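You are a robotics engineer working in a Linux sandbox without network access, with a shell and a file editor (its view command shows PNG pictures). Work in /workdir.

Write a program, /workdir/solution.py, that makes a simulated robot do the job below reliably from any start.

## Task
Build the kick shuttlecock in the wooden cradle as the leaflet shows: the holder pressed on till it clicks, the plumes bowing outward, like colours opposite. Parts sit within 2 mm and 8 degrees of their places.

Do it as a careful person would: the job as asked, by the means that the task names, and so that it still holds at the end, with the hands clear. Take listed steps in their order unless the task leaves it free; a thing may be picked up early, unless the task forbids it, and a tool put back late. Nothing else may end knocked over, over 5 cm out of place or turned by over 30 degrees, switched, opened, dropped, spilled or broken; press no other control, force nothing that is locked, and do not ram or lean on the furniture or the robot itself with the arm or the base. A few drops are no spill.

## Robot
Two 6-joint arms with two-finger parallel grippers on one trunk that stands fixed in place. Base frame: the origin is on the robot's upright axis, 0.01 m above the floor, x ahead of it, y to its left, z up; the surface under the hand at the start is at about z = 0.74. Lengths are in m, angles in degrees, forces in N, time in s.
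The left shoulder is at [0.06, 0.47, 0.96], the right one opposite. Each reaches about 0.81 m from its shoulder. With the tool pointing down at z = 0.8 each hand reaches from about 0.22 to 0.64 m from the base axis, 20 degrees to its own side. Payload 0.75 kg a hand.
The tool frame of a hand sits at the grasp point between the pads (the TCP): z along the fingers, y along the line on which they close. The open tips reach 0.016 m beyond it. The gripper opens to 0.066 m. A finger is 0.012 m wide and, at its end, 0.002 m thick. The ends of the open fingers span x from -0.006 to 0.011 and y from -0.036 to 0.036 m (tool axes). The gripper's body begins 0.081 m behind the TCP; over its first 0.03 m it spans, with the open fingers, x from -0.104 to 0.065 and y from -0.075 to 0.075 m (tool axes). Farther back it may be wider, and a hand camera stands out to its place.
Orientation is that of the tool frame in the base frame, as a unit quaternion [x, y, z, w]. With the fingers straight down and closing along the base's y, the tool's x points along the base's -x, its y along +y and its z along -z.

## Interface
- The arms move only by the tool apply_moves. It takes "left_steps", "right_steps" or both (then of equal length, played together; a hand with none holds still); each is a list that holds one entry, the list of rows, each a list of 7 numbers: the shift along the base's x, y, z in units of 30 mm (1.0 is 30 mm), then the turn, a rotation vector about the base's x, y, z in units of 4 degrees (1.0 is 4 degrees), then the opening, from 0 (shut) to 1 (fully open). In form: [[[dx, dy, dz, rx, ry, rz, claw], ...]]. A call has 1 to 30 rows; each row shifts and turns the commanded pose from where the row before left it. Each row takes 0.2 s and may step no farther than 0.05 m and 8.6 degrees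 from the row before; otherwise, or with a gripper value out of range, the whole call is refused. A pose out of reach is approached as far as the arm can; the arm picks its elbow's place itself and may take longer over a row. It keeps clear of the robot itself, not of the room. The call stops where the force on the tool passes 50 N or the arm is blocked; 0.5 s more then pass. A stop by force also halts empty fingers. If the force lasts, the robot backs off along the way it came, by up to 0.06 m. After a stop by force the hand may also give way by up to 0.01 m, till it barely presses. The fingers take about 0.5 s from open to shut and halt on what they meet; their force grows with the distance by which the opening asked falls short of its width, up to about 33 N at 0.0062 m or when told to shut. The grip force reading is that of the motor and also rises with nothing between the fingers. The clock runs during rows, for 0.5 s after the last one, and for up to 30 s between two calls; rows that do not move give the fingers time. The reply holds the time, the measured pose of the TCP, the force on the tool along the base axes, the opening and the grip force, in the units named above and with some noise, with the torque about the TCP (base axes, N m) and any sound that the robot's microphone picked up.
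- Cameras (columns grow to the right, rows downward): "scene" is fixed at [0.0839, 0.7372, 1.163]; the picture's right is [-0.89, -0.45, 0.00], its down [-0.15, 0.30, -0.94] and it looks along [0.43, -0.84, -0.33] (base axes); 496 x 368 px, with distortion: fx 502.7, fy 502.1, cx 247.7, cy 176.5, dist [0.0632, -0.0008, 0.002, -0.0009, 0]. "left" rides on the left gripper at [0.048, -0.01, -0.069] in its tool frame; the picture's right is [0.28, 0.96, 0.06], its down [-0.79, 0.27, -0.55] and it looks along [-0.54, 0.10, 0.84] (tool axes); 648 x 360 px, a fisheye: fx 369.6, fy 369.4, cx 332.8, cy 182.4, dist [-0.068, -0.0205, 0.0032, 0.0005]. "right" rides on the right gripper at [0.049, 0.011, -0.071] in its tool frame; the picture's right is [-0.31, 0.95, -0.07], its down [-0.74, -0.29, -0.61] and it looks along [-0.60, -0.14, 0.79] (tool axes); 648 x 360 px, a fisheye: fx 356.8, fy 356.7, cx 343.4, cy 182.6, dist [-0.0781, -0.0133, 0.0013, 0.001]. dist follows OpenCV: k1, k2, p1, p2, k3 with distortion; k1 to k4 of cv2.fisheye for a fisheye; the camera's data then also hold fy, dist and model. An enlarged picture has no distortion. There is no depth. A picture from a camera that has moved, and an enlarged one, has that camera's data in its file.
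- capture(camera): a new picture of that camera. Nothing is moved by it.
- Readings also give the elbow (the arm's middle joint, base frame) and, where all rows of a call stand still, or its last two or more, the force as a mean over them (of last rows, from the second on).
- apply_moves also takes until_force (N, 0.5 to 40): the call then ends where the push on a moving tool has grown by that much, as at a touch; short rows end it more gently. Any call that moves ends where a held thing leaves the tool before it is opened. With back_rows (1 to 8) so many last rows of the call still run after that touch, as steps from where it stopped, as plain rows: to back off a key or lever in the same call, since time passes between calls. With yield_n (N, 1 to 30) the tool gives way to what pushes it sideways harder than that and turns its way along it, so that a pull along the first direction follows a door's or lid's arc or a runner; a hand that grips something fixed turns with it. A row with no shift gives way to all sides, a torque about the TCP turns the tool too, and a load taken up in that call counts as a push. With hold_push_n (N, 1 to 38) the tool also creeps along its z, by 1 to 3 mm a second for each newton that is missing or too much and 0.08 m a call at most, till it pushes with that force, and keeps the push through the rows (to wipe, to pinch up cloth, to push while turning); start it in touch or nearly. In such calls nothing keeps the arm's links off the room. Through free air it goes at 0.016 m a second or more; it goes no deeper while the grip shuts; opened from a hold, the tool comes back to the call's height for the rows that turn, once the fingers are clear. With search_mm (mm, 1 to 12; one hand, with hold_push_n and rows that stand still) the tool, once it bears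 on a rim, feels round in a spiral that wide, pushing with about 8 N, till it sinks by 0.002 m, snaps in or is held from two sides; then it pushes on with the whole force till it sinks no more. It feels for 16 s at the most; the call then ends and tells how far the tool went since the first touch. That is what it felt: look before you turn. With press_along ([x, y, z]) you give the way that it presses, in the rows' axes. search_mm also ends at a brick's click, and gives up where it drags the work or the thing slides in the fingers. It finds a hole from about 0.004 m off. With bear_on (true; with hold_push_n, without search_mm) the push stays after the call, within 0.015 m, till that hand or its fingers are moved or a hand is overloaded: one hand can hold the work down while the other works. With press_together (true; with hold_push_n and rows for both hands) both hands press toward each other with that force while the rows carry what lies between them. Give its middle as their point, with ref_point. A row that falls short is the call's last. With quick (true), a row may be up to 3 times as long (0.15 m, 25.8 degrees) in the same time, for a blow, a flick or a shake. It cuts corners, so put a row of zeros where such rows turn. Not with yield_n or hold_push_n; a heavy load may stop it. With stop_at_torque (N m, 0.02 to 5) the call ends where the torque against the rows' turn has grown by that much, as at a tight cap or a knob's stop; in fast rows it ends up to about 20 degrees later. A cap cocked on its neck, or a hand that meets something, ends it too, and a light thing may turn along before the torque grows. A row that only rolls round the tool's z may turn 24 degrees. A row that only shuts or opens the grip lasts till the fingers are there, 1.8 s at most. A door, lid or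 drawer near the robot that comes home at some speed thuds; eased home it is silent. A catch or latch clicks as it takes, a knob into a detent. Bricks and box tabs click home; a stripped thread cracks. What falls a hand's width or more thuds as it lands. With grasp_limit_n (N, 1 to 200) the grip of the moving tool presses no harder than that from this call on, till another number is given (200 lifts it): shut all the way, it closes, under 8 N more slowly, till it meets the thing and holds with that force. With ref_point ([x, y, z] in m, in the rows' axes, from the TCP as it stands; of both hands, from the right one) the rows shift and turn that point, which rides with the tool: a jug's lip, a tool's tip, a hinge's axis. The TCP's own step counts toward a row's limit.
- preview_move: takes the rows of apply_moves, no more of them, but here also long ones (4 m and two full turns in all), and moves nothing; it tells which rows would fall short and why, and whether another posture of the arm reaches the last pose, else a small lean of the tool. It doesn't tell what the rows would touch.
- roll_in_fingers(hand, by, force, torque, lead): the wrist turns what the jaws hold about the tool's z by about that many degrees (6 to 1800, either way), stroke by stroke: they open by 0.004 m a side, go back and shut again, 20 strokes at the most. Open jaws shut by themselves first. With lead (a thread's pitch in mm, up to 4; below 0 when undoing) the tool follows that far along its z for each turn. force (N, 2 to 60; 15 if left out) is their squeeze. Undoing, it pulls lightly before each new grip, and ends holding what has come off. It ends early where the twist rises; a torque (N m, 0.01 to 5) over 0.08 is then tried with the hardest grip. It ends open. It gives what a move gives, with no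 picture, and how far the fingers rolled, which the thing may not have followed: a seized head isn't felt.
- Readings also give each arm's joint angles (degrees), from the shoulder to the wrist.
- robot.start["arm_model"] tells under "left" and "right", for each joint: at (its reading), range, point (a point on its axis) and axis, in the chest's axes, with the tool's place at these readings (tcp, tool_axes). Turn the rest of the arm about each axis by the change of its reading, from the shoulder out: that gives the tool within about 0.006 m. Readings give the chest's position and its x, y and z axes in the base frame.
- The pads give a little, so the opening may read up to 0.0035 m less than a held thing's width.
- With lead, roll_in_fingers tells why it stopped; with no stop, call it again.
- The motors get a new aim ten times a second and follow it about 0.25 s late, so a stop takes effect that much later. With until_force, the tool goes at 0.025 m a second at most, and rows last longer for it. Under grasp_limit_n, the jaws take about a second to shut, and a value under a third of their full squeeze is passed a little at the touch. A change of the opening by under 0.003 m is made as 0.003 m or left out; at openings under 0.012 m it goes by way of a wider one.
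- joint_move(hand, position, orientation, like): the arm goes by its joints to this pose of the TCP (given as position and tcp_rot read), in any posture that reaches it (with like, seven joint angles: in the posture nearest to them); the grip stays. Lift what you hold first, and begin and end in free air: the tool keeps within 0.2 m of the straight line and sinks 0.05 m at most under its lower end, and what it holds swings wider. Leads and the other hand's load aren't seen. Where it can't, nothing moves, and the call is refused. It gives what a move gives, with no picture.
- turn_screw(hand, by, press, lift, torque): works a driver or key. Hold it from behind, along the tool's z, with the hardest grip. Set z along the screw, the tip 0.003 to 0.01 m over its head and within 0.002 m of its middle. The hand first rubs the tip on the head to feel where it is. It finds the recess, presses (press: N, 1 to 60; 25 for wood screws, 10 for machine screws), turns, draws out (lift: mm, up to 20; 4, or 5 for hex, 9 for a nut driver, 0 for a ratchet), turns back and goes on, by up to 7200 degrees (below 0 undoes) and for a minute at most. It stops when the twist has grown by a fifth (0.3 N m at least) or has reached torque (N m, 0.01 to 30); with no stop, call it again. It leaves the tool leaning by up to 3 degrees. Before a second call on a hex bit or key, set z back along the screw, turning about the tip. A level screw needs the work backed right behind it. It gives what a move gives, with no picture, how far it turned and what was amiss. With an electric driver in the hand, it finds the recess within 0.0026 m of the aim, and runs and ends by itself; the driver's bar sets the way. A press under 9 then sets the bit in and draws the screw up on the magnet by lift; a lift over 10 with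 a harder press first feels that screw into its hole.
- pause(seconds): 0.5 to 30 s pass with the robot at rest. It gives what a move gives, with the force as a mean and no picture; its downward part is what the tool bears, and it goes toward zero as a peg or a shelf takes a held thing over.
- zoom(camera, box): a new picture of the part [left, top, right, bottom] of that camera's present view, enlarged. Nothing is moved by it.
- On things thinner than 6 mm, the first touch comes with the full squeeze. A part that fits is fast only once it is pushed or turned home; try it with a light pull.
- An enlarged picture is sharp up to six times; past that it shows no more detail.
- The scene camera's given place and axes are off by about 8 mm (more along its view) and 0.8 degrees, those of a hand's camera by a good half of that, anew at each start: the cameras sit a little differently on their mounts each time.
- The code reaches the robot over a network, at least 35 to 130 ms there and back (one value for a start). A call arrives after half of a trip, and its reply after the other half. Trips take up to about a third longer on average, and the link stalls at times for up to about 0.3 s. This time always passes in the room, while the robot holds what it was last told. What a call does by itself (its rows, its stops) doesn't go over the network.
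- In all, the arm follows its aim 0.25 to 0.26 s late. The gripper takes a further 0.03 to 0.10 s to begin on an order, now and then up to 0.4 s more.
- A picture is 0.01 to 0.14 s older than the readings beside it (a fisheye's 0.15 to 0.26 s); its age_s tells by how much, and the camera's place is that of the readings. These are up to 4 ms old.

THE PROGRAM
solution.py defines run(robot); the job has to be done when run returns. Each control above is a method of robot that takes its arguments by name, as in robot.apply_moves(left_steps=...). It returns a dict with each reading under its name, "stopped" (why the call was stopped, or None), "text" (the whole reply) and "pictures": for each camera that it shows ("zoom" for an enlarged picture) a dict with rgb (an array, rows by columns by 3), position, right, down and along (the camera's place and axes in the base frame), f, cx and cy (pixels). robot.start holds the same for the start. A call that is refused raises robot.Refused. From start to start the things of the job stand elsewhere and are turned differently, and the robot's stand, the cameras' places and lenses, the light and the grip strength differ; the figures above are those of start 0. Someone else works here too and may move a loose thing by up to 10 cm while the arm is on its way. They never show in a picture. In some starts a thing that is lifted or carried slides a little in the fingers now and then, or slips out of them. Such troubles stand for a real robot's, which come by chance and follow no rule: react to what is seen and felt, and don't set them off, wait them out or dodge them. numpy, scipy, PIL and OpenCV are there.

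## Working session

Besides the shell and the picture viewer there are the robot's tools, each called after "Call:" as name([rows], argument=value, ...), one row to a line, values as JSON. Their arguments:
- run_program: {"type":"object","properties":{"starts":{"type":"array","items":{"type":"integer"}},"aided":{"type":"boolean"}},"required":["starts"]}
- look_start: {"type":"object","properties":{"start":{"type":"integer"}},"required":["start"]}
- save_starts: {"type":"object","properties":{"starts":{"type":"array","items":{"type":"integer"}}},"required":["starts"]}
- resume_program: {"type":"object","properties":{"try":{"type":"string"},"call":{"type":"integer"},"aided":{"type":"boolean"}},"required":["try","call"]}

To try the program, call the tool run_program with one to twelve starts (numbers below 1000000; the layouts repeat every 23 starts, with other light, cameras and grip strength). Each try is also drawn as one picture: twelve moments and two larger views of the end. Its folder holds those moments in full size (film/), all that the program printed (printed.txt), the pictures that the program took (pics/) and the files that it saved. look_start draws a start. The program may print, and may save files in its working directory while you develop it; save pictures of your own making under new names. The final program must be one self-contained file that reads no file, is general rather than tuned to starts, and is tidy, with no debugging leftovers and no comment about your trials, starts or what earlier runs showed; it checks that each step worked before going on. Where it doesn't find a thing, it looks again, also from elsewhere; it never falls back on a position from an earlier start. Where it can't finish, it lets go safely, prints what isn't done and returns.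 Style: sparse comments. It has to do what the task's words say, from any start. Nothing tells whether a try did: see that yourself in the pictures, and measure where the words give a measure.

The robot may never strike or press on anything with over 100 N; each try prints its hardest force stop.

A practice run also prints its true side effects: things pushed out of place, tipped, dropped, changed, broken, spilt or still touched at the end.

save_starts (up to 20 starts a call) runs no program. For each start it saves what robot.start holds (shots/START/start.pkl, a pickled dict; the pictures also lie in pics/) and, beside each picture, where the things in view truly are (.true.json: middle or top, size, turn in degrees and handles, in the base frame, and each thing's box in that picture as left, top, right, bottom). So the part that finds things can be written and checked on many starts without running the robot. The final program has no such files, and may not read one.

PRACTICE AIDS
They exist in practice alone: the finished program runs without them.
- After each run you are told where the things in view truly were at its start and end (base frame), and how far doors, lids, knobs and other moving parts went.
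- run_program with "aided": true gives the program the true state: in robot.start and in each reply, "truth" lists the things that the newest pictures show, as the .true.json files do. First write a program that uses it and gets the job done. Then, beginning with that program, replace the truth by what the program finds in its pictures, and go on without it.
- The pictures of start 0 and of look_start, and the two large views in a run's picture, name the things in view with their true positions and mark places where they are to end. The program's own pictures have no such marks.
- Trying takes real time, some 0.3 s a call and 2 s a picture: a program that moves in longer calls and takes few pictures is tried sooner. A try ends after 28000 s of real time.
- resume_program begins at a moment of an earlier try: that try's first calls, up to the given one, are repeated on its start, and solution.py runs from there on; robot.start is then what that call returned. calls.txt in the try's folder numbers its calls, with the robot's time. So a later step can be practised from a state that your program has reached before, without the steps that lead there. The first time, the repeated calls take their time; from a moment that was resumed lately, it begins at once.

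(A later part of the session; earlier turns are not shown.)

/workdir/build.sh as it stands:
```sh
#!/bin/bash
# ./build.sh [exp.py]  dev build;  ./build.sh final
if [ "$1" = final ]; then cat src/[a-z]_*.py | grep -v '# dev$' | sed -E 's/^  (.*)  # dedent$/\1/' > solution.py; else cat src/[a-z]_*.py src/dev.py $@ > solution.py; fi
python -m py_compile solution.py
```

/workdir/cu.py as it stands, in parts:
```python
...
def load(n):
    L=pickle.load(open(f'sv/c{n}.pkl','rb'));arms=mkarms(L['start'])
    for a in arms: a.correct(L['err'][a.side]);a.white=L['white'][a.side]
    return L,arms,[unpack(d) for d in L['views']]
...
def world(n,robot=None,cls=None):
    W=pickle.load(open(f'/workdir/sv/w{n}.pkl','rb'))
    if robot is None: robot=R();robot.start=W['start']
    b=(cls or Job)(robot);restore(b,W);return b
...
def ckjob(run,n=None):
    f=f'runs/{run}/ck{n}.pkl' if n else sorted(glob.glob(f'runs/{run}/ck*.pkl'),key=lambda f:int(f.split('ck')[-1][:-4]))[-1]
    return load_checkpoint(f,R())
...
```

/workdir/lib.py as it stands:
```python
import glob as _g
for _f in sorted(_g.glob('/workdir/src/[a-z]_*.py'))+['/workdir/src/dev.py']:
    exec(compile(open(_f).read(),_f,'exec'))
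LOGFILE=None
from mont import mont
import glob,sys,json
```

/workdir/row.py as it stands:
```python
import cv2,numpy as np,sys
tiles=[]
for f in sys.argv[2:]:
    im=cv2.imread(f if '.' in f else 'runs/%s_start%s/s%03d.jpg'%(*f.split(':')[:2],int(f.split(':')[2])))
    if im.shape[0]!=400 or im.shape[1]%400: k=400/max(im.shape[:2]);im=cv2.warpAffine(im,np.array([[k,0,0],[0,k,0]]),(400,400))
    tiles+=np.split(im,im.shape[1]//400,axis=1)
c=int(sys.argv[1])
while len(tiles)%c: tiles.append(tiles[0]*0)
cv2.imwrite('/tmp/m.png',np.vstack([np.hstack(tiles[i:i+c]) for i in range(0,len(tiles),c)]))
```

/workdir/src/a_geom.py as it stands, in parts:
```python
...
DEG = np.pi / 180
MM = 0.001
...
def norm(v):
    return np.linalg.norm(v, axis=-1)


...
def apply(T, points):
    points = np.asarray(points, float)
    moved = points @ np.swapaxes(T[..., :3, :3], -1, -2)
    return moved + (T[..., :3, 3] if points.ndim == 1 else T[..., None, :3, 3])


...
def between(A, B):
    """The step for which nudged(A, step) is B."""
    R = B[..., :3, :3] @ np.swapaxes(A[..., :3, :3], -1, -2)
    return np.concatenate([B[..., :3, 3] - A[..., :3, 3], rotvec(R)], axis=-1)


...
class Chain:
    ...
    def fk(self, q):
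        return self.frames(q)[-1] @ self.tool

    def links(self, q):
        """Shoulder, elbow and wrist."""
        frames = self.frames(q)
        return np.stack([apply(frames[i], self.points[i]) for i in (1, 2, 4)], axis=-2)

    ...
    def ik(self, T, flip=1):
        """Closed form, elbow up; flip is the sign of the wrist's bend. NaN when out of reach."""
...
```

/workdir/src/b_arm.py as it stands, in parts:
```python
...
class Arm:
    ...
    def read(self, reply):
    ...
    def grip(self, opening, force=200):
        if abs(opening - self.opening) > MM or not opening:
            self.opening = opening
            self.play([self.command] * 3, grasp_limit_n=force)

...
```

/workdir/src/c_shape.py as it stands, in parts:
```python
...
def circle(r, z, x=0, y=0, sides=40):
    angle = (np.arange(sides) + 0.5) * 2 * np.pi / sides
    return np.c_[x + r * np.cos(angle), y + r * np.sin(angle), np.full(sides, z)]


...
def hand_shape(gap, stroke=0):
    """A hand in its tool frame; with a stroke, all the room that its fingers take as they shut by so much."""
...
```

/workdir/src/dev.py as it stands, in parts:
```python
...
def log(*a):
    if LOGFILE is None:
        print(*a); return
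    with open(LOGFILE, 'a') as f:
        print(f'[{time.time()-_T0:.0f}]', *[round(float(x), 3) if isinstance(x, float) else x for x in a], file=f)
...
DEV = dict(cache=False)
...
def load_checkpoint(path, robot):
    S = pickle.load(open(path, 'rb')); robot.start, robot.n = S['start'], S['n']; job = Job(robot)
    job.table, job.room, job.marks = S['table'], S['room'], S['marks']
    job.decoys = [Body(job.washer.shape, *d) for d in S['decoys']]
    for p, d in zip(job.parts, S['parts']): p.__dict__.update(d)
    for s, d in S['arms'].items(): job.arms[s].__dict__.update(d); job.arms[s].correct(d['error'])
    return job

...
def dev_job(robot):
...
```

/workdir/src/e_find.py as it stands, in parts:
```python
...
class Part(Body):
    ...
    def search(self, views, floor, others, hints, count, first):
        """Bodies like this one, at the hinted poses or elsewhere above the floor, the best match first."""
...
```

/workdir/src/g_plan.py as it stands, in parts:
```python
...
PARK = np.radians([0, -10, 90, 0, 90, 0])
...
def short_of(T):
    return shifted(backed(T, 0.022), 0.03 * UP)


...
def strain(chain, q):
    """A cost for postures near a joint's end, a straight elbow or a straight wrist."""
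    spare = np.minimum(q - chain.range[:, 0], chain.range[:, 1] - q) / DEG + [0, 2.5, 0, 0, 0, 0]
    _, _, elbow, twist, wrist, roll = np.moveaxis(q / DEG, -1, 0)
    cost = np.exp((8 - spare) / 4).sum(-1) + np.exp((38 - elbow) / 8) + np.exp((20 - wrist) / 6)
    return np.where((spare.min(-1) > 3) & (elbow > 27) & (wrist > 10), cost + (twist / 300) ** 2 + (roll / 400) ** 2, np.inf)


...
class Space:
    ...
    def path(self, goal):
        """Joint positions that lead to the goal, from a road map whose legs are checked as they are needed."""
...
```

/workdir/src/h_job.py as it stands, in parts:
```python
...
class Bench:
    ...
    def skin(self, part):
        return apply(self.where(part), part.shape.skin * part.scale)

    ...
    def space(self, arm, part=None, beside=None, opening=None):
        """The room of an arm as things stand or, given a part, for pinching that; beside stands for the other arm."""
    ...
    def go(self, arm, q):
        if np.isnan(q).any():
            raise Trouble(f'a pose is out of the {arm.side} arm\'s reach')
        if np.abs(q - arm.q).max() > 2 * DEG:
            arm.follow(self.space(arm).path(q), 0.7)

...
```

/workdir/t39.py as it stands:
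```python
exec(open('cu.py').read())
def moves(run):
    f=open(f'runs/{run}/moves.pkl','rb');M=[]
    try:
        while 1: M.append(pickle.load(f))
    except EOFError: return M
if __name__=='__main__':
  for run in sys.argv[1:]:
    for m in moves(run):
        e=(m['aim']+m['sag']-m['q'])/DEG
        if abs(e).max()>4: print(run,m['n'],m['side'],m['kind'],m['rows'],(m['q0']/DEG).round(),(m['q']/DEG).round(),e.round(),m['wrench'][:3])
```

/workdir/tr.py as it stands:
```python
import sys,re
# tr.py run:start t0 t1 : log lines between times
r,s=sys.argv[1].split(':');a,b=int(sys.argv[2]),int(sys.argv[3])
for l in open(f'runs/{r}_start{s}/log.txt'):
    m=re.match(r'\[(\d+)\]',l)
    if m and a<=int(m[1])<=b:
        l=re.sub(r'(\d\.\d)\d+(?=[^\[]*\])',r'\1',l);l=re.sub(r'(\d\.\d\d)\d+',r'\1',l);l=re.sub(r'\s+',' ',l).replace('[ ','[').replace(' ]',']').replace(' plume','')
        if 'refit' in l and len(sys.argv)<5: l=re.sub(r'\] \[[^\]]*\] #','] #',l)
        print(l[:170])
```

View /tmp/m.png

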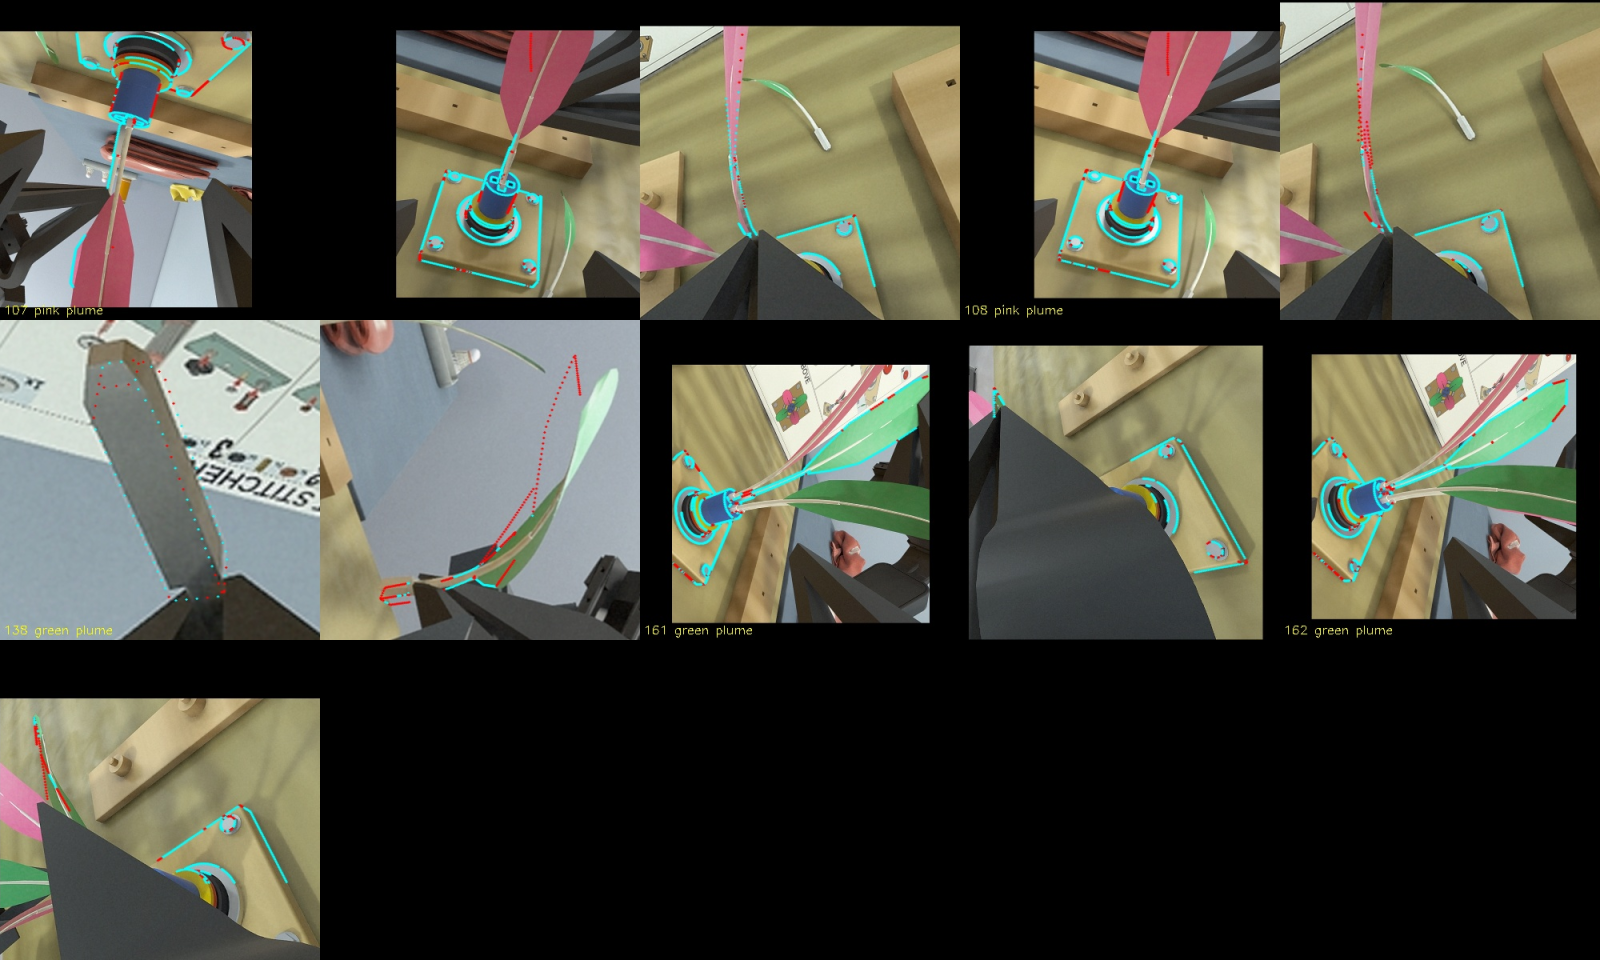

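```bash
cd /workdir && cat >> row.py <<'E'
im=cv2.imread('/tmp/m.png');k=min(1,1600/im.shape[1]);cv2.imwrite('/tmp/m.png',cv2.resize(im,None,fx=k,fy=k,interpolation=cv2.INTER_AREA))
E
python row.py 5 034:6:76 034:6:110 034:6:123 034:6:186 034:6:187 034:6:190 034:6:193 034:6:196 034:6:205 034:6:208; python tr.py 034:6 2660 2836 | grep -v path
```

```text
[2667] refit green 0.74 0.74 120 30 [0.7 0.4 0.5 0.5] #186 
[2667] off [-0.7 -1.2 8.6 -1.2 -0.4 -0.3] [1.7 0.2 1.9] [40.0 0.9 126.7] 
[2722] refit green 0.24 0.23 209 0 [0.6 0.4 0.4 0.5] #187 
[2722] TROUBLE the green is not where it was expected build>mount>release>height>measure>refit 
[2794] stack #188 
[2794] pink 0.74 307.17 [0.0 -0.5 0.5 -3.7 1.5 -0.1] 
[2794] pink 0.73 505.35 [0.1 0.7 1.3 4.4 -1.0 -0.2] 
[2794] feather holder 0.57 250.56 [-0.2 -0.2 -0.8 0.4 0.2 89.3] 
[2803] green [0.7 0.5 0.5 0.2 0.1 0.1 0.1 0.1 0.0] 
[2809] CHECKPOINT 1268 survey 9 of 24 views 
[2809] CHECKPOINT 1268 done green 
[2810] direct [4.4 1.4] 
[2811] pick green right 1.55 0.01 [28.3 0. 112.6] [0.2 0.5 -0.7] [38.7 42.4 62.5 28.6 45.7 24.8] 
[2821] close green 0.67 132 [-1.5 5.1 3.5 3.8 1.1 -0.1] #189 
[2836] close green 0.26 118 [-1.1 5.4 3.6 4.4 0.9 -0.1] #190 
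```

View /tmp/m.png

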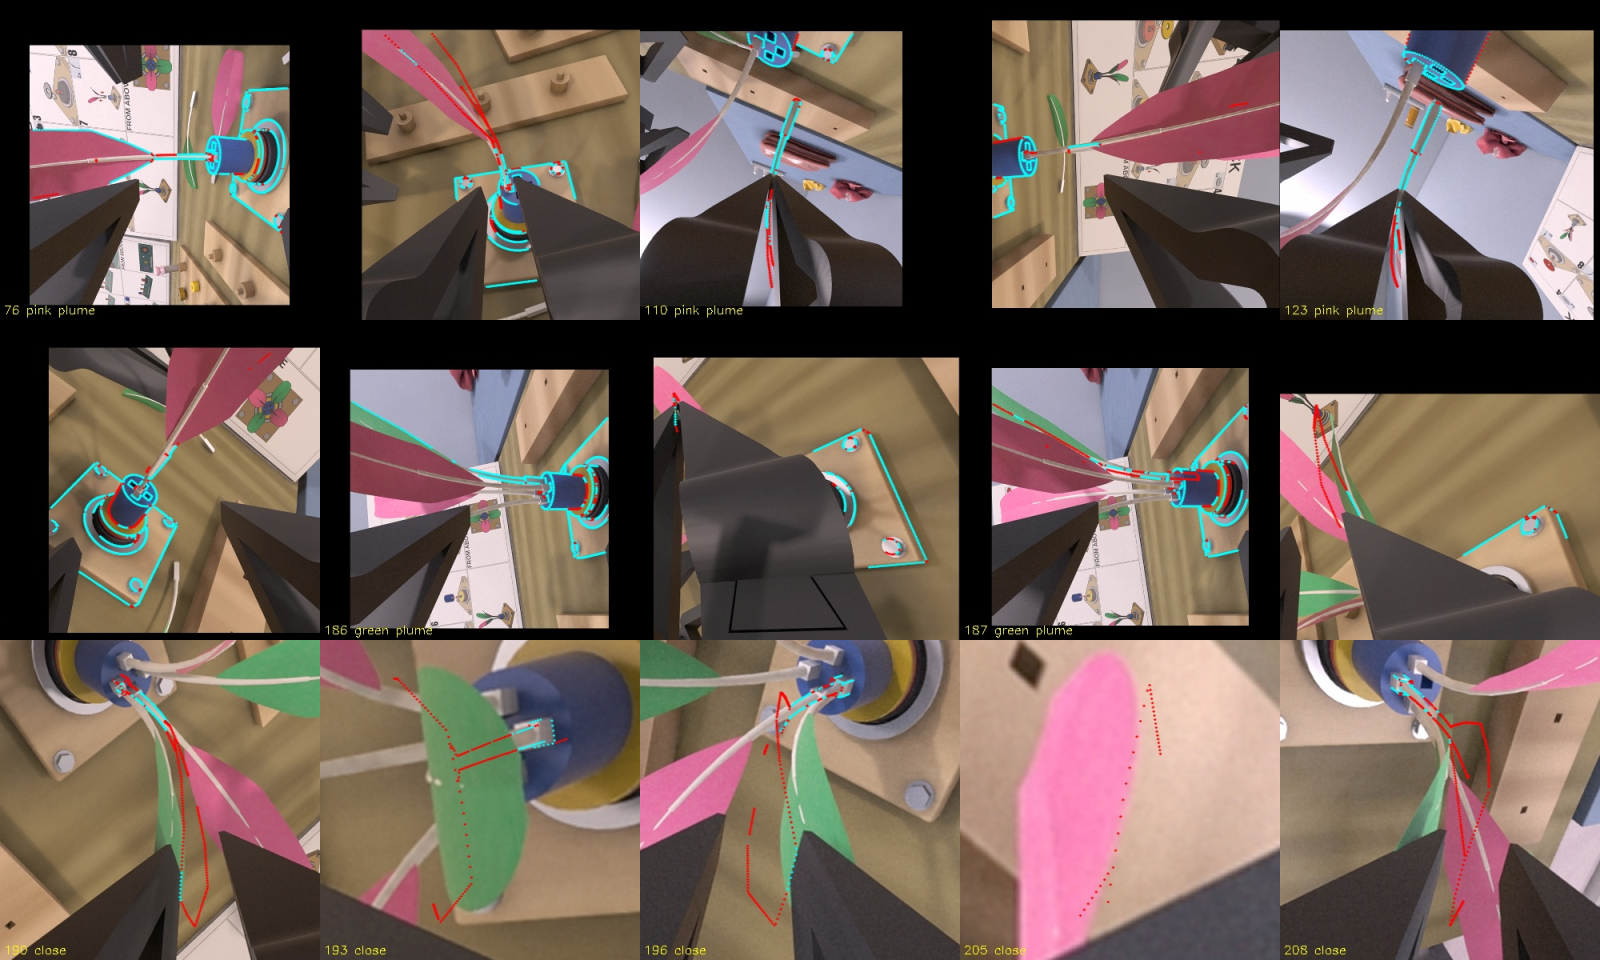

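```bash
cd /workdir && python tr.py 034:14 230 400 | grep -E 'off|press' | cut -c1-100 | tail -22; python tr.py 034:15 250 320 | grep -E 'off|press' | tail -6; python tr.py 034:6 440 520 | grep -E 'off' | head -7; cat > t40.py <<'E'
__name__='x';exec(open('t39.py').read())
run,a,b=sys.argv[1],float(sys.argv[2]),float(sys.argv[3])
T={int(l.split()[0]):float(l.split()[2]) for l in open(f'runs/{run}/times.txt')};J=ckjob(run)
for m in moves(run):
    if a<=T[m['n']]<=b:
        A=J.arms[m['side']];print(m['n'],m['kind'],'cmd',between(A.nominal.fk(m['aim0']),A.nominal.fk(m['aim']))[:3]/MM,'got',between(A.chain.fk(m['q0']),A.chain.fk(m['q']))[:3]/MM)
E
python t40.py 034_start6 462 490 | head -30
```

```text
[237] off [-0.7 0.4 3.3 0.8 -0.0 0.1] [-1.7 -0.7 0.9] [-0.2 1.0 18.1] 
[245] off [-1.0 0.0 2.9 1.5 -0.1 0.0] [-1.3 -0.8 2.7] [0.0 1.4 18.2] 
[255] off [-1. 0.0 2.8 1.6 0.0 0.0] [-1. -0.7 2.5] [-0.0 1.4 18.3] 
[259] off [0.6 0.7 11.8 0.2 -1.2 0.4] [-3.1 -2.3 -0.7] [0.2 0.8 18.0] 
[271] off [0.4 0.3 11.8 -0.1 -0.3 0.4] [-3.1 -2.3 -0.7] [0.2 1.1 17.9] 
[280] off [0.3 -0.5 3.6 0.1 -1.9 0.3] [-0.3 -1. 1.4] [0.4 0.8 17.9] 
[288] off [0.3 -0.5 3.5 0.1 -2.1 0.3] [-2.3 -1.5 1.9] [0.5 0.8 17.9] 
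[297] off [0.3 -0.5 3.6 0.0 -2.0 0.3] [1.5 0.7 0.9] [0.4 0.8 17.9] 
[305] off [0.3 -0.5 3.5 0.0 -2.1 0.3] [-1.3 -1.5 1.3] [0.5 0.8 17.9] 
[309] off [0.6 -0.1 10.9 -1.1 1.0 0.3] [-1.7 -0.3 -3.4] [-0.5 0.9 17.9] 
[321] off [0.4 -0.2 10.8 -0.6 0.1 0.3] [-1.7 -0.3 -3.4] [0.0 0.8 17.9] 
[328] off [0.1 -0.6 5.6 0.3 -0.0 0.2] [-1.7 -0.2 -0.6] [0.1 1. 18.0] 
[335] off [0.2 -0.6 5.6 0.3 -0.1 0.2] [-1. -0.9 0.3] [0.0 1. 18.0] 
[342] off [0.4 -0.4 5.6 0.3 -0. 0.2] [-1.9 -0.5 -1.1] [-0.1 1. 18.0] 
[349] off [0.2 -0.5 5.6 0.3 -0.0 0.2] [-0.9 -0.1 -0.5] [0. 1.0 18.0] 
[352] off [-0.2 -1.0 10.4 -0.7 -0.1 0.3] [-1. -0.7 -3.6] [0.4 1.2 18.4] 
[364] off [-0.0 -0.1 11.2 -0.1 0.5 0.3] [-1. -0.7 -3.6] [-0.2 0.8 17.6] 
[370] off [-0.1 -0.3 6.3 -0.1 -0.3 0.4] [0.4 2.1 -1.5] [-0.0 0.9 18.0] 
[373] off [-0.1 -0.8 1.8 0.4 -0.7 -0.] 
[377] pressed 22 [3.3 4. 17.4] [483.9 -79.6 805.5] 
[381] off [-0.4 -0.6 0.6 0.5 0.1 -0.] 
[384] off [-0.3 -0.6 0.6 0.6 0.0 -0.] 
[278] off [0.0 0.1 4.3 2.5 -1.1 0.1] [-0.8 -0.6 0.5] [-2.0 1.1 19.6] 
[281] off [0.2 1.2 3.1 -0.0 -0.5 -0.] 
[287] pressed 22 [-1.5 -1.6 17.7] [476.7 -227.4 796.5] 
[292] off [0.0 1.0 0.7 -0.3 -0.5 -0.] 
[299] pressed 32 [-0.6 -1.1 21.4] [476.2 -227.8 790.6] 
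[308] off [0.0 0.8 0.7 -0.1 -0.4 -0.] 
[460] off [0.0 -1.2 23.5 0.2 0.6 0.0] [1.9 -1.1 2.1] [-0.5 -0.5 1.9] 
[468] off [-0.5 -0.6 15.9 1.1 1.0 0.1] [-3.6 3. 0.7] [-0.5 -0.5 1.9] 
[475] off [-0.7 -0.3 15.7 1.4 1.1 0.2] [-3.3 3.7 1.1] [-0.5 -0.4 1.9] 
[483] off [-0.8 -0.3 15.7 1.4 1.0 0.2] [-2.8 2.4 -0.5] [-0.5 -0.4 1.8] 
[490] off [-0.8 -0.3 15.7 1.4 1.1 0.2] [-2.3 2.4 0.4] [-0.5 -0.3 1.8] 
[493] off [-0.5 -0.4 24.7 1.5 1.5 0.5] [-3.6 5. -1.1] [-0.2 -0.5 1.8] 
[515] off [-0.2 -0.4 24.4 1.4 1.2 0.5] [-3.6 5. -1.1] [-0.6 -0.3 2.2] 
186 creep cmd [0.2 0.2 0.6] got [-0.09  0.09  0.  ]
187 creep cmd [-0.2 -0.3 -0.5] got [0. 0. 0.]
188 creep cmd [-0.1  0.2  0.6] got [0. 0. 0.]
189 creep cmd [ 0.1 -0.1 -0.6] got [0. 0. 0.]
192 creep cmd [-0.  0.  1.] got [-0.1   0.22 -0.09]
193 creep cmd [ 0.2  0.2 -0.6] got [0. 0. 0.]
194 creep cmd [-0.1  0.1  0.6] got [0. 0. 0.]
195 creep cmd [ 0.3 -0.  -0.6] got [0. 0. 0.]
196 creep cmd [0.2 0.1 0.6] got [-0.19  0.11 -0.09]
197 creep cmd [-0.3 -0.3 -0.5] got [0. 0. 0.]
200 creep cmd [-0.   0.2  0.6] got [ 0.  -0.   0.1]
201 creep cmd [-0.3  0.7  1.4] got [-0.  -0.1 -0. ]
202 creep cmd [ 0.2 -0.9 -0.8] got [0. 0. 0.]
203 creep cmd [ 0.   0.1 -0.6] got [0. 0. 0.]
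204 creep cmd [-0.2  0.7  1.3] got [ 0.19 -0.21 -0.02]
205 creep cmd [ 0.5 -0.7 -0.4] got [-0.29  0.41 -0.09]
208 creep cmd [-0.1  0.2 -0.6] got [0. 0. 0.]
209 creep cmd [0.1 0.1 0.6] got [0. 0. 0.]
210 creep cmd [ 0.1 -0.2 -0.6] got [0. 0. 0.]
211 creep cmd [-0.2 -0.1  0.6] got [0. 0. 0.]
212 creep cmd [-0.2  0.5  0.3] got [0. 0. 0.]
213 creep cmd [ 0.3 -0.5 -0.5] got [0. 0. 0.]
216 creep cmd [ 1.3 -1.7 13.9] got [ 0.67 -0.56  9.07]
```

```bash
cd /workdir && grep CHECKPOINT runs/034_start2/log.txt | tail -2; cat > exp/e5.py <<'E'
def run(robot):
    DEV['cache']=True
    job=dev_job(robot);arm=job.arms['right']
    class R: pass
    old=load_checkpoint('/workdir/runs/034_start2/ck456.pkl',R())
    for p,o in zip(job.parts,old.parts): p.T,p.seat=o.T,o.seat
    job.room=old.room
    job.go(arm.other,PARK);arm.grip(0.013)
    real=arm.robot._r
    class Spy:
        n=0;start=real.start
        def apply_moves(s,**k):
            p=real.preview_move(**{a:b for a,b in k.items() if 'steps' in a});log('PREVIEW',list(p),p['text'][:900])
            r=real.apply_moves(**k);log('REPLY',[x for x in r if 'left' not in x and 'right' not in x],' | '.join(l for l in r['text'].split('\n') if not l.startswith(('left_','right_','chest'))));return r
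    arm.robot=Spy()
    job.go(arm,np.radians([29,21,138,130,55,-66]))
    goal=arm.chain.ik(short_of(arm.chain.fk(np.radians([70.2,32,109.4,-29.8,55.9,51.8]))))
    log(job.space(arm).path(goal)/DEG)
    job.go(arm,goal);log(arm.q/DEG,arm.lead/DEG)
E
./build.sh exp/e5.py
```

```text
[1051] CHECKPOINT 431 held pink plume
[1126] CHECKPOINT 456 done pink plume
```

Call:
run_program(starts=[2])

```text
start 2: the program ran to its end; ended at 19 s after 10 calls; force stops 0; side effects: none; picture: runs/035_start2/film.png
truly, at the start (base frame, m): rubber foot middle [0.503, 0.018, 0.762], turned -94.0 degrees; steel washer middle [0.465, 0.093, 0.768], turned 125.0 degrees; red disc middle [0.398, 0.092, 0.768], turned 106.0 degrees; yellow disc middle [0.533, 0.095, 0.768], turned 99.0 degrees; pink plume middle [0.586, -0.189, 0.755], turned 61.0 degrees; green plume middle [0.265, -0.129, 0.755], turned 133.0 degrees; pink plume middle [0.34, 0.03, 0.755], turned -150.0 degrees; green plume middle [0.49, -0.072, 0.755], turned 81.0 degrees; feather holder middle [0.3, 0.106, 0.762], turned 52.0 degrees; feather block middle [0.398, -0.156, 0.76], turned -98.0 degrees; peg board middle [0.471, 0.093, 0.761], turned -89.0 degrees; tension disc middle [0.567, 0.215, 0.769], turned 95.0 degrees; tension disc middle [0.562, 0.276, 0.769], turned 95.0 degrees; tension buffer middle [0.634, 0.221, 0.764], turned 95.0 degrees; brass pillar middle [0.629, 0.282, 0.773], turned 95.0 degrees; parts board middle [0.636, 0.252, 0.762], turned -85.0 degrees
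truly, at the end (base frame, m): rubber foot middle [0.503, 0.018, 0.762], turned -94.0 degrees; steel washer middle [0.465, 0.093, 0.768], turned 125.0 degrees; red disc middle [0.398, 0.092, 0.768], turned 106.0 degrees; yellow disc middle [0.533, 0.095, 0.768], turned 99.0 degrees; pink plume middle [0.586, -0.189, 0.755], turned 61.0 degrees; green plume middle [0.265, -0.129, 0.755], turned 133.0 degrees; pink plume middle [0.34, 0.03, 0.755], turned -150.0 degrees; green plume middle [0.49, -0.072, 0.755], turned 81.0 degrees; feather holder middle [0.3, 0.106, 0.762], turned 52.0 degrees; feather block middle [0.398, -0.156, 0.76], turned -98.0 degrees; peg board middle [0.471, 0.093, 0.761], turned -89.0 degrees; folded red t-shirt middle [0.489, -0.424, 0.781], turned -96.0 degrees; folded red t-shirt middle [0.492, -0.421, 0.76], turned -99.0 degrees; tension disc middle [0.562, 0.276, 0.769], turned 95.0 degrees
```

```bash
cd /workdir && cut -c1-1100 runs/035_start2/log.txt
```

```text
[3] PREVIEW ['stopped', 'text', 'every row is in reach', 'pictures'] every row is in reach
[6] REPLY ['stopped', 'text', 'time', 'chest position', 'chest axes', 'pictures'] time: 12.4 | right joints allow a turn about the tool's z of: [240.0, -110.0]
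[7] PREVIEW ['stopped', 'text', 'every row is in reach', 'pictures'] every row is in reach
[7] REPLY ['stopped', 'text', 'time', 'chest position', 'chest axes', 'pictures'] time: 13.3 | right joints allow a turn about the tool's z of: [240.0, -110.0]
[7] [[ 65.57  21.17 103.14 -24.83  63.12  47.82]
 [ 71.49  25.6  108.   -26.92  63.12  48.17]]
[7] PREVIEW ['stopped', 'text', 'right hand would fall short', 'pictures'] right hand would fall short: row 15, 16, 17, 18 (row 15: the arm would meet the robot's body; short by 0.005 m and 3.0 degrees; another posture of the arm reaches the last pose)
[9] REPLY ['stopped', 'text', 'time', 'chest position', 'chest axes', 'pictures'] time: 17.1 | right hand out of reach, approached as far as the arm can: row 15 (row 15: the arm would meet the robot's body; short by 0.005 m and 3.0 degrees) | right joints allow a turn about the tool's z of: [190.0, -160.0]
[9] PREVIEW ['stopped', 'text', 'right hand would fall short', 'pictures'] right hand would fall short: row 4, 5 (row 4: the arm would meet the robot's body; short by 0.016 m and 3.0 degrees; no clear posture reaches the last pose from here)
[10] REPLY ['stopped', 'text', 'time', 'chest position', 'chest axes', 'pictures'] time: 18.6 | right hand out of reach, approached as far as the arm can: row 4 (row 4: the arm would meet the robot's body; short by 0.015 m and 3.0 degrees) | right joints allow a turn about the tool's z of: [0.0, -10.0]
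[10] [ 49.18  19.08 120.46  52.4   53.4   -9.68] [ 22.6    6.95 -11.99 -79.85   9.66  58.04]
```

```bash
cd /workdir && cat > /tmp/t.py <<'E'
exec(open('cu.py').read())
b=world(2);a=b.arms['right']
A,B=np.radians([29,21,138,130,55,-66]),np.radians([65.57,21.17,103.14,-24.83,63.12,47.82])
for q in list(np.linspace(A,B,7))+[np.radians([49.18,19.08,120.46,52.4,53.4,-9.68])]:
    T=a.nominal.fk(q);c=apply(T,np.concatenate(hand_shape(.013).pieces))
    print((q/DEG).round(),'tcp',T[:3,3],'z',T[:3,2],'wrist',a.nominal.links(q)[2],'minx',c[c[:,0].argmin()],norm(c[:,:2]).min().round(3))
S=a.robot.start;print([k for k in S if 'left' not in k and 'right' not in k],list(S['arm_model']),list(S['arm_model']['right']))
E
python /tmp/t.py; ls runs/035_start2/film | tail -3
```

```text
[ 29.  21. 138. 130.  55. -66.] tcp [ 0.36 -0.16  0.87] z [ 0.31  0.89 -0.35] wrist [ 0.3  -0.34  0.94] minx [ 0.26 -0.34  0.91] 0.342
[ 35.  21. 132. 104.  56. -47.] tcp [ 0.28 -0.12  0.87] z [-0.11  0.91 -0.4 ] wrist [ 0.3  -0.3   0.95] minx [ 0.22 -0.2   0.89] 0.29
[ 41.  21. 126.  78.  58. -28.] tcp [ 0.22 -0.11  0.86] z [-0.44  0.72 -0.54] wrist [ 0.3  -0.26  0.97] minx [ 0.19 -0.2   0.9 ] 0.226
[ 47.  21. 121.  53.  59.  -9.] tcp [ 0.19 -0.13  0.84] z [-0.56  0.4  -0.73] wrist [ 0.3  -0.21  0.98] minx [ 0.17 -0.13  0.83] 0.21
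[ 53.  21. 115.  27.  60.  10.] tcp [ 0.19 -0.16  0.82] z [-0.44  0.06 -0.9 ] wrist [ 0.28 -0.17  1.  ] minx [ 0.16 -0.17  0.92] 0.208
[ 59.  21. 109.   1.  62.  29.] tcp [ 0.24 -0.17  0.83] z [-0.12 -0.17 -0.98] wrist [ 0.26 -0.13  1.03] minx [ 0.18 -0.16  0.91] 0.21
[ 66.  21. 103. -25.  63.  48.] tcp [ 0.29 -0.14  0.86] z [ 0.31 -0.23 -0.92] wrist [ 0.23 -0.1   1.05] minx [ 0.19 -0.09  1.03] 0.207
[ 49.  19. 120.  52.  53. -10.] tcp [ 0.19 -0.12  0.84] z [-0.47  0.43 -0.77] wrist [ 0.29 -0.21  1.  ] minx [ 0.17 -0.16  0.93] 0.21
['stopped', 'text', 'time', 'chest position', 'chest axes', 'truth', 'pictures', 'arm_model'] ['left', 'right'] ['at', 'range', 'point', 'axis', 'slides', 'tcp', 'tool_axes']
09_19s.png
10_19s.png
11_19s.png
```

```bash
cd /workdir && cat > exp/e6.py <<'E'
def run(robot):
    import re
    DEV['cache']=True
    job=dev_job(robot);arm=job.arms['right']
    job.go(arm.other,PARK);job.go(arm,PARK);arm.grip(0.013)
    rng=np.random.default_rng(1);out=[]
    home=np.radians([35,25,80,0,75,0]);job.go(arm,home)
    while len(out)<700:
        q=rng.uniform([-10,-20,30,-150,15,-170],[95,70,165,150,125,170])*DEG
        T=arm.nominal.fk(q);c=apply(T,np.concatenate(hand_shape(.013).pieces))
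        if not np.isfinite(strain(arm.chain,q)) or c[:,2].min()<job.table or T[2,3]>1.15 or c[:,0].min()<.1 or (c[:,0].min()>.24 and rng.random()<.85): continue
        Q=np.linspace(home,q,31)[1:];P=np.r_[[arm.command],arm.nominal.fk(Q)];st=between(P[:-1],P[1:])
        rows=np.c_[st[:,:3]/.03,st[:,3:]/(4*DEG),np.full(30,.2)].tolist()
        t=robot.preview_move(right_steps=[rows])['text'];m=re.search(r'\(row (\d+): ([^;]*)',t)
        out.append((Q,int(m[1]) if m else 0,m[2] if m else t))
    pickle.dump(out,open('pv.pkl','wb'))
E
./build.sh exp/e6.py
```

```text
(no output)
```

Call:
run_program(starts=[2])

```text
start 2: the program ran to its end; ended at 79 s after 704 calls; force stops 0; side effects: none; picture: runs/036_start2/film.png
truly, at the start (base frame, m): rubber foot middle [0.503, 0.018, 0.762], turned -94.0 degrees; steel washer middle [0.465, 0.093, 0.768], turned 125.0 degrees; red disc middle [0.398, 0.092, 0.768], turned 106.0 degrees; yellow disc middle [0.533, 0.095, 0.768], turned 99.0 degrees; pink plume middle [0.586, -0.189, 0.755], turned 61.0 degrees; green plume middle [0.265, -0.129, 0.755], turned 133.0 degrees; pink plume middle [0.34, 0.03, 0.755], turned -150.0 degrees; green plume middle [0.49, -0.072, 0.755], turned 81.0 degrees; feather holder middle [0.3, 0.106, 0.762], turned 52.0 degrees; feather block middle [0.398, -0.156, 0.76], turned -98.0 degrees; peg board middle [0.471, 0.093, 0.761], turned -89.0 degrees; tension disc middle [0.567, 0.215, 0.769], turned 95.0 degrees; tension disc middle [0.562, 0.276, 0.769], turned 95.0 degrees; tension buffer middle [0.634, 0.221, 0.764], turned 95.0 degrees; brass pillar middle [0.629, 0.282, 0.773], turned 95.0 degrees; parts board middle [0.636, 0.252, 0.762],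 turned -85.0 degrees
truly, at the end (base frame, m): rubber foot middle [0.503, 0.018, 0.762], turned -94.0 degrees; steel washer middle [0.465, 0.093, 0.768], turned 125.0 degrees; red disc middle [0.398, 0.092, 0.768], turned 106.0 degrees; yellow disc middle [0.533, 0.095, 0.768], turned 99.0 degrees; pink plume middle [0.586, -0.189, 0.755], turned 61.0 degrees; green plume middle [0.265, -0.129, 0.755], turned 133.0 degrees; pink plume middle [0.34, 0.03, 0.755], turned -150.0 degrees; green plume middle [0.49, -0.072, 0.755], turned 81.0 degrees; feather holder middle [0.3, 0.106, 0.762], turned 52.0 degrees; feather block middle [0.398, -0.156, 0.76], turned -98.0 degrees; folded red t-shirt middle [0.489, -0.424, 0.781], turned -96.0 degrees; folded red t-shirt middle [0.492, -0.421, 0.76], turned -99.0 degrees; peg board middle [0.471, 0.093, 0.761], turned -89.0 degrees; leaflet middle [0.84, -0.081, 0.893], turned -91.0 degrees; tension disc middle [0.562, 0.276, 0.769], turned 95.0 degrees
```

```bash
cd /workdir && cat > t41.py <<'E'
exec(open('cu.py').read())
b=world(2);a=b.arms['right'];O=pickle.load(open('runs/036_start2/pv.pkl','rb'))
print(Counter(o[2] for o in O))
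H=hand_shape(.013).points
free=np.concatenate([Q[:k-1] if k else Q for Q,k,t in O]);bad=np.array([Q[k-1] for Q,k,t in O if 'body' in t])
F=apply(a.nominal.fk(free[::2]),H).reshape(-1,3)
ims=[]
for z0,z1 in ((.74,.82),(.82,.9),(.9,1.0),(1.0,1.2)):
    im=np.zeros((500,300,3),'u1');P=F[(F[:,2]>z0)&(F[:,2]<z1)];ij=np.c_[(.3-P[:,1])*500,(P[:,0]+.1)*500].astype(int).clip(0,[499,299]);im[ij[:,0],ij[:,1]]=200
    for x in (0,.1,.2): cv2.line(im,(int((x+.1)*500),0),(int((x+.1)*500),500),(0,120,0))
    cv2.circle(im,(50,150),105,(0,0,255));ims.append(im)
cv2.imwrite('/tmp/m.png',np.hstack(ims))
C=apply(a.nominal.fk(bad),H);r=norm(C[...,:2]).min(1);print(np.sort(r).round(3)[::4]*1000)
for q,rr,c in list(zip(bad,r,C)):
    if rr>.23: print((q/DEG).round(),round(rr,2),c[c[:,0].argmin()])
E
python t41.py | head -40
```

```text
Counter({'every row is in reach': 626, "the arm would meet the robot's body": 74})
[124. 132. 152. 166. 204. 232. 268. 288. 297. 338. 346. 360. 375. 393. 408. 430. 438. 454. 497.]
[ 61.  24. 127. -35.  75. -37.] 0.25 [ 0.16 -0.29  0.88]
[ 38.  39. 133. -26.  90.  69.] 0.37 [ 0.16 -0.38  0.84]
[ 14.  30. 131.  40.  81. -71.] 0.35 [ 0.17 -0.3   0.83]
[ 36.  19. 129.  38.  63.  79.] 0.29 [ 0.17 -0.23  0.81]
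[ 42.  45. 139. -43.  75. 128.] 0.36 [ 0.15 -0.42  0.79]
[ 10.  39. 145.  69. 101. -79.] 0.3 [ 0.15 -0.36  0.88]
[  0.  48. 159. -99. 111. 115.] 0.49 [ 0.15 -0.47  0.88]
[ 19.  23. 132. -11.  97. -47.] 0.4 [ 0.16 -0.47  0.88]
[ 38.  27. 124.   4.  82. -75.] 0.29 [ 0.17 -0.36  0.81]
[ 24.  51. 154. -97. 114. 115.] 0.43 [ 0.16 -0.42  0.86]
[ 38.  40. 138. -35.  92.  72.] 0.38 [ 0.15 -0.41  0.85]
[ 44.  34. 130. -46.  76. -95.] 0.35 [ 0.16 -0.34  0.86]
[ 31.  32. 127.  56.  70. -97.] 0.27 [ 0.17 -0.21  0.8 ]
[ -4.  -0. 154. -48.  55.   3.] 0.51 [ 0.15 -0.56  0.92]
[  9.  32. 145. -47.  65.  43.] 0.48 [ 0.16 -0.5   0.85]
[   0.   31.  130.   19.   85. -102.] 0.44 [ 0.17 -0.41  0.82]
[ 17.  37. 143. -54. 102.  29.] 0.45 [ 0.16 -0.49  0.87]
[  -3.   -6.  160.   17.   21. -159.] 0.41 [ 0.12 -0.41  0.91]
[ 28.  42. 140. -56.  86. -42.] 0.42 [ 0.16 -0.43  0.77]
[  -4.   39.  162. -138.  110. -135.] 0.5 [ 0.16 -0.51  0.89]
[ 35.  24. 148. -48.  64.  83.] 0.39 [ 0.17 -0.46  0.87]
[ 47.  -0. 154. -26.  40.  46.] 0.34 [ 0.13 -0.37  0.88]
[  40.   11.  151.  -71.   20. -110.] 0.36 [ 0.15 -0.4   0.86]
[  32.    8.  153.   39.   26. -104.] 0.3 [ 0.13 -0.33  0.86]
[ 43.  28. 114.  18.  87. -57.] 0.27 [ 0.18 -0.27  0.83]
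[  36.   28.  130.    8.  109. -126.] 0.3 [ 0.12 -0.39  0.91]
[  0.  -3. 153. -18.  52. -70.] 0.43 [ 0.14 -0.51  0.92]
[  7.   5. 152.  -7.  40. -53.] 0.43 [ 0.15 -0.45  0.88]
[ 26.  18. 134.   3. 108.  81.] 0.37 [ 0.12 -0.42  0.93]
[  45.    8.  154.  -50.   59. -150.] 0.36 [ 0.13 -0.45  0.96]
[ 26.  15. 145.  -4.  49.  86.] 0.39 [ 0.16 -0.41  0.88]
[ 26.  26. 152. -70.  48. -20.] 0.42 [ 0.17 -0.47  0.83]
[ 42.  14. 150. -35.  63.  79.] 0.36 [ 0.14 -0.43  0.89]
[ 30.   5. 154. -57.  46. -71.] 0.39 [ 0.14 -0.39  0.87]
[ 22.  21. 139.  60.  70.  24.] 0.29 [ 0.17 -0.24  0.84]
[  57.   40.  162. -142.  113.  -27.] 0.32 [ 0.11 -0.32  0.88]
[ 39.  49. 134. -70.  99. -84.] 0.39 [ 0.17 -0.42  0.84]
[ 41.  43. 124. -32.  84. -89.] 0.34 [ 0.16 -0.31  0.83]
```

View /tmp/m.png

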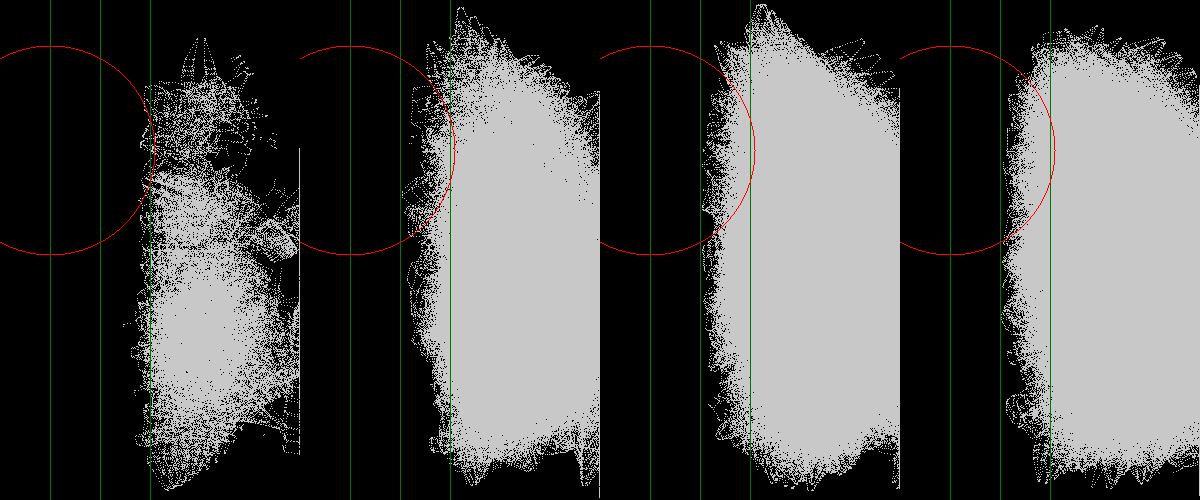

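```bash
cd /workdir && cat >> t41.py <<'E'
print('---')
K=np.concatenate(hand_shape(.013).pieces)
for X,Z,X2 in ((.17,.91,.14),(.175,.92,.14),(.18,.92,.15)):
    def g(q): x,_,z=np.moveaxis(apply(a.nominal.fk(q),K),-1,0);return np.maximum(x-X,np.minimum(z-Z,x-X2)).min(1)/MM
    print(np.sort(g(bad))[-12:].round(),np.percentile(g(bad),[0,25,50]).round())
print([ (bad[k]/DEG).round() for k in np.argsort(g(bad))[-4:]])
E
python t41.py | sed -n '/---/,$p'; python - <<'E'
import os;os.chdir('/workdir');exec(open('cu.py').read())
o=[]
for n in [*range(11),*range(12,20)]:
    b=world(n);o.append(min(b.skin(p)[:,0].min() for p in b.order))
print(np.sort(o).round(3)*1000)
E
```

```text
---
[-1. -1.  1.  1.  1.  3.  3.  4.  4.  6.  6.  8.] [-56. -24. -15.]
[-6. -6. -4. -4. -4. -2. -2. -1. -1.  1.  1.  3.] [-65. -30. -20.]
[-11. -11.  -9.  -9.  -9.  -7.  -7.  -6.  -6.  -4.  -4.  -2.] [-66. -34. -25.]
[array([   0.,   31.,  130.,   19.,   85., -102.]), array([ 14.,  30., 129.,   9.,  77.,  -5.]), array([ 43.,  28., 114.,  18.,  87., -57.]), array([  69.,   48.,  111., -133.,   74.,  146.])]
[239. 244. 245. 252. 260. 261. 267. 268. 269. 273. 274. 279. 282. 285. 286. 291. 292. 300. 307.]
```

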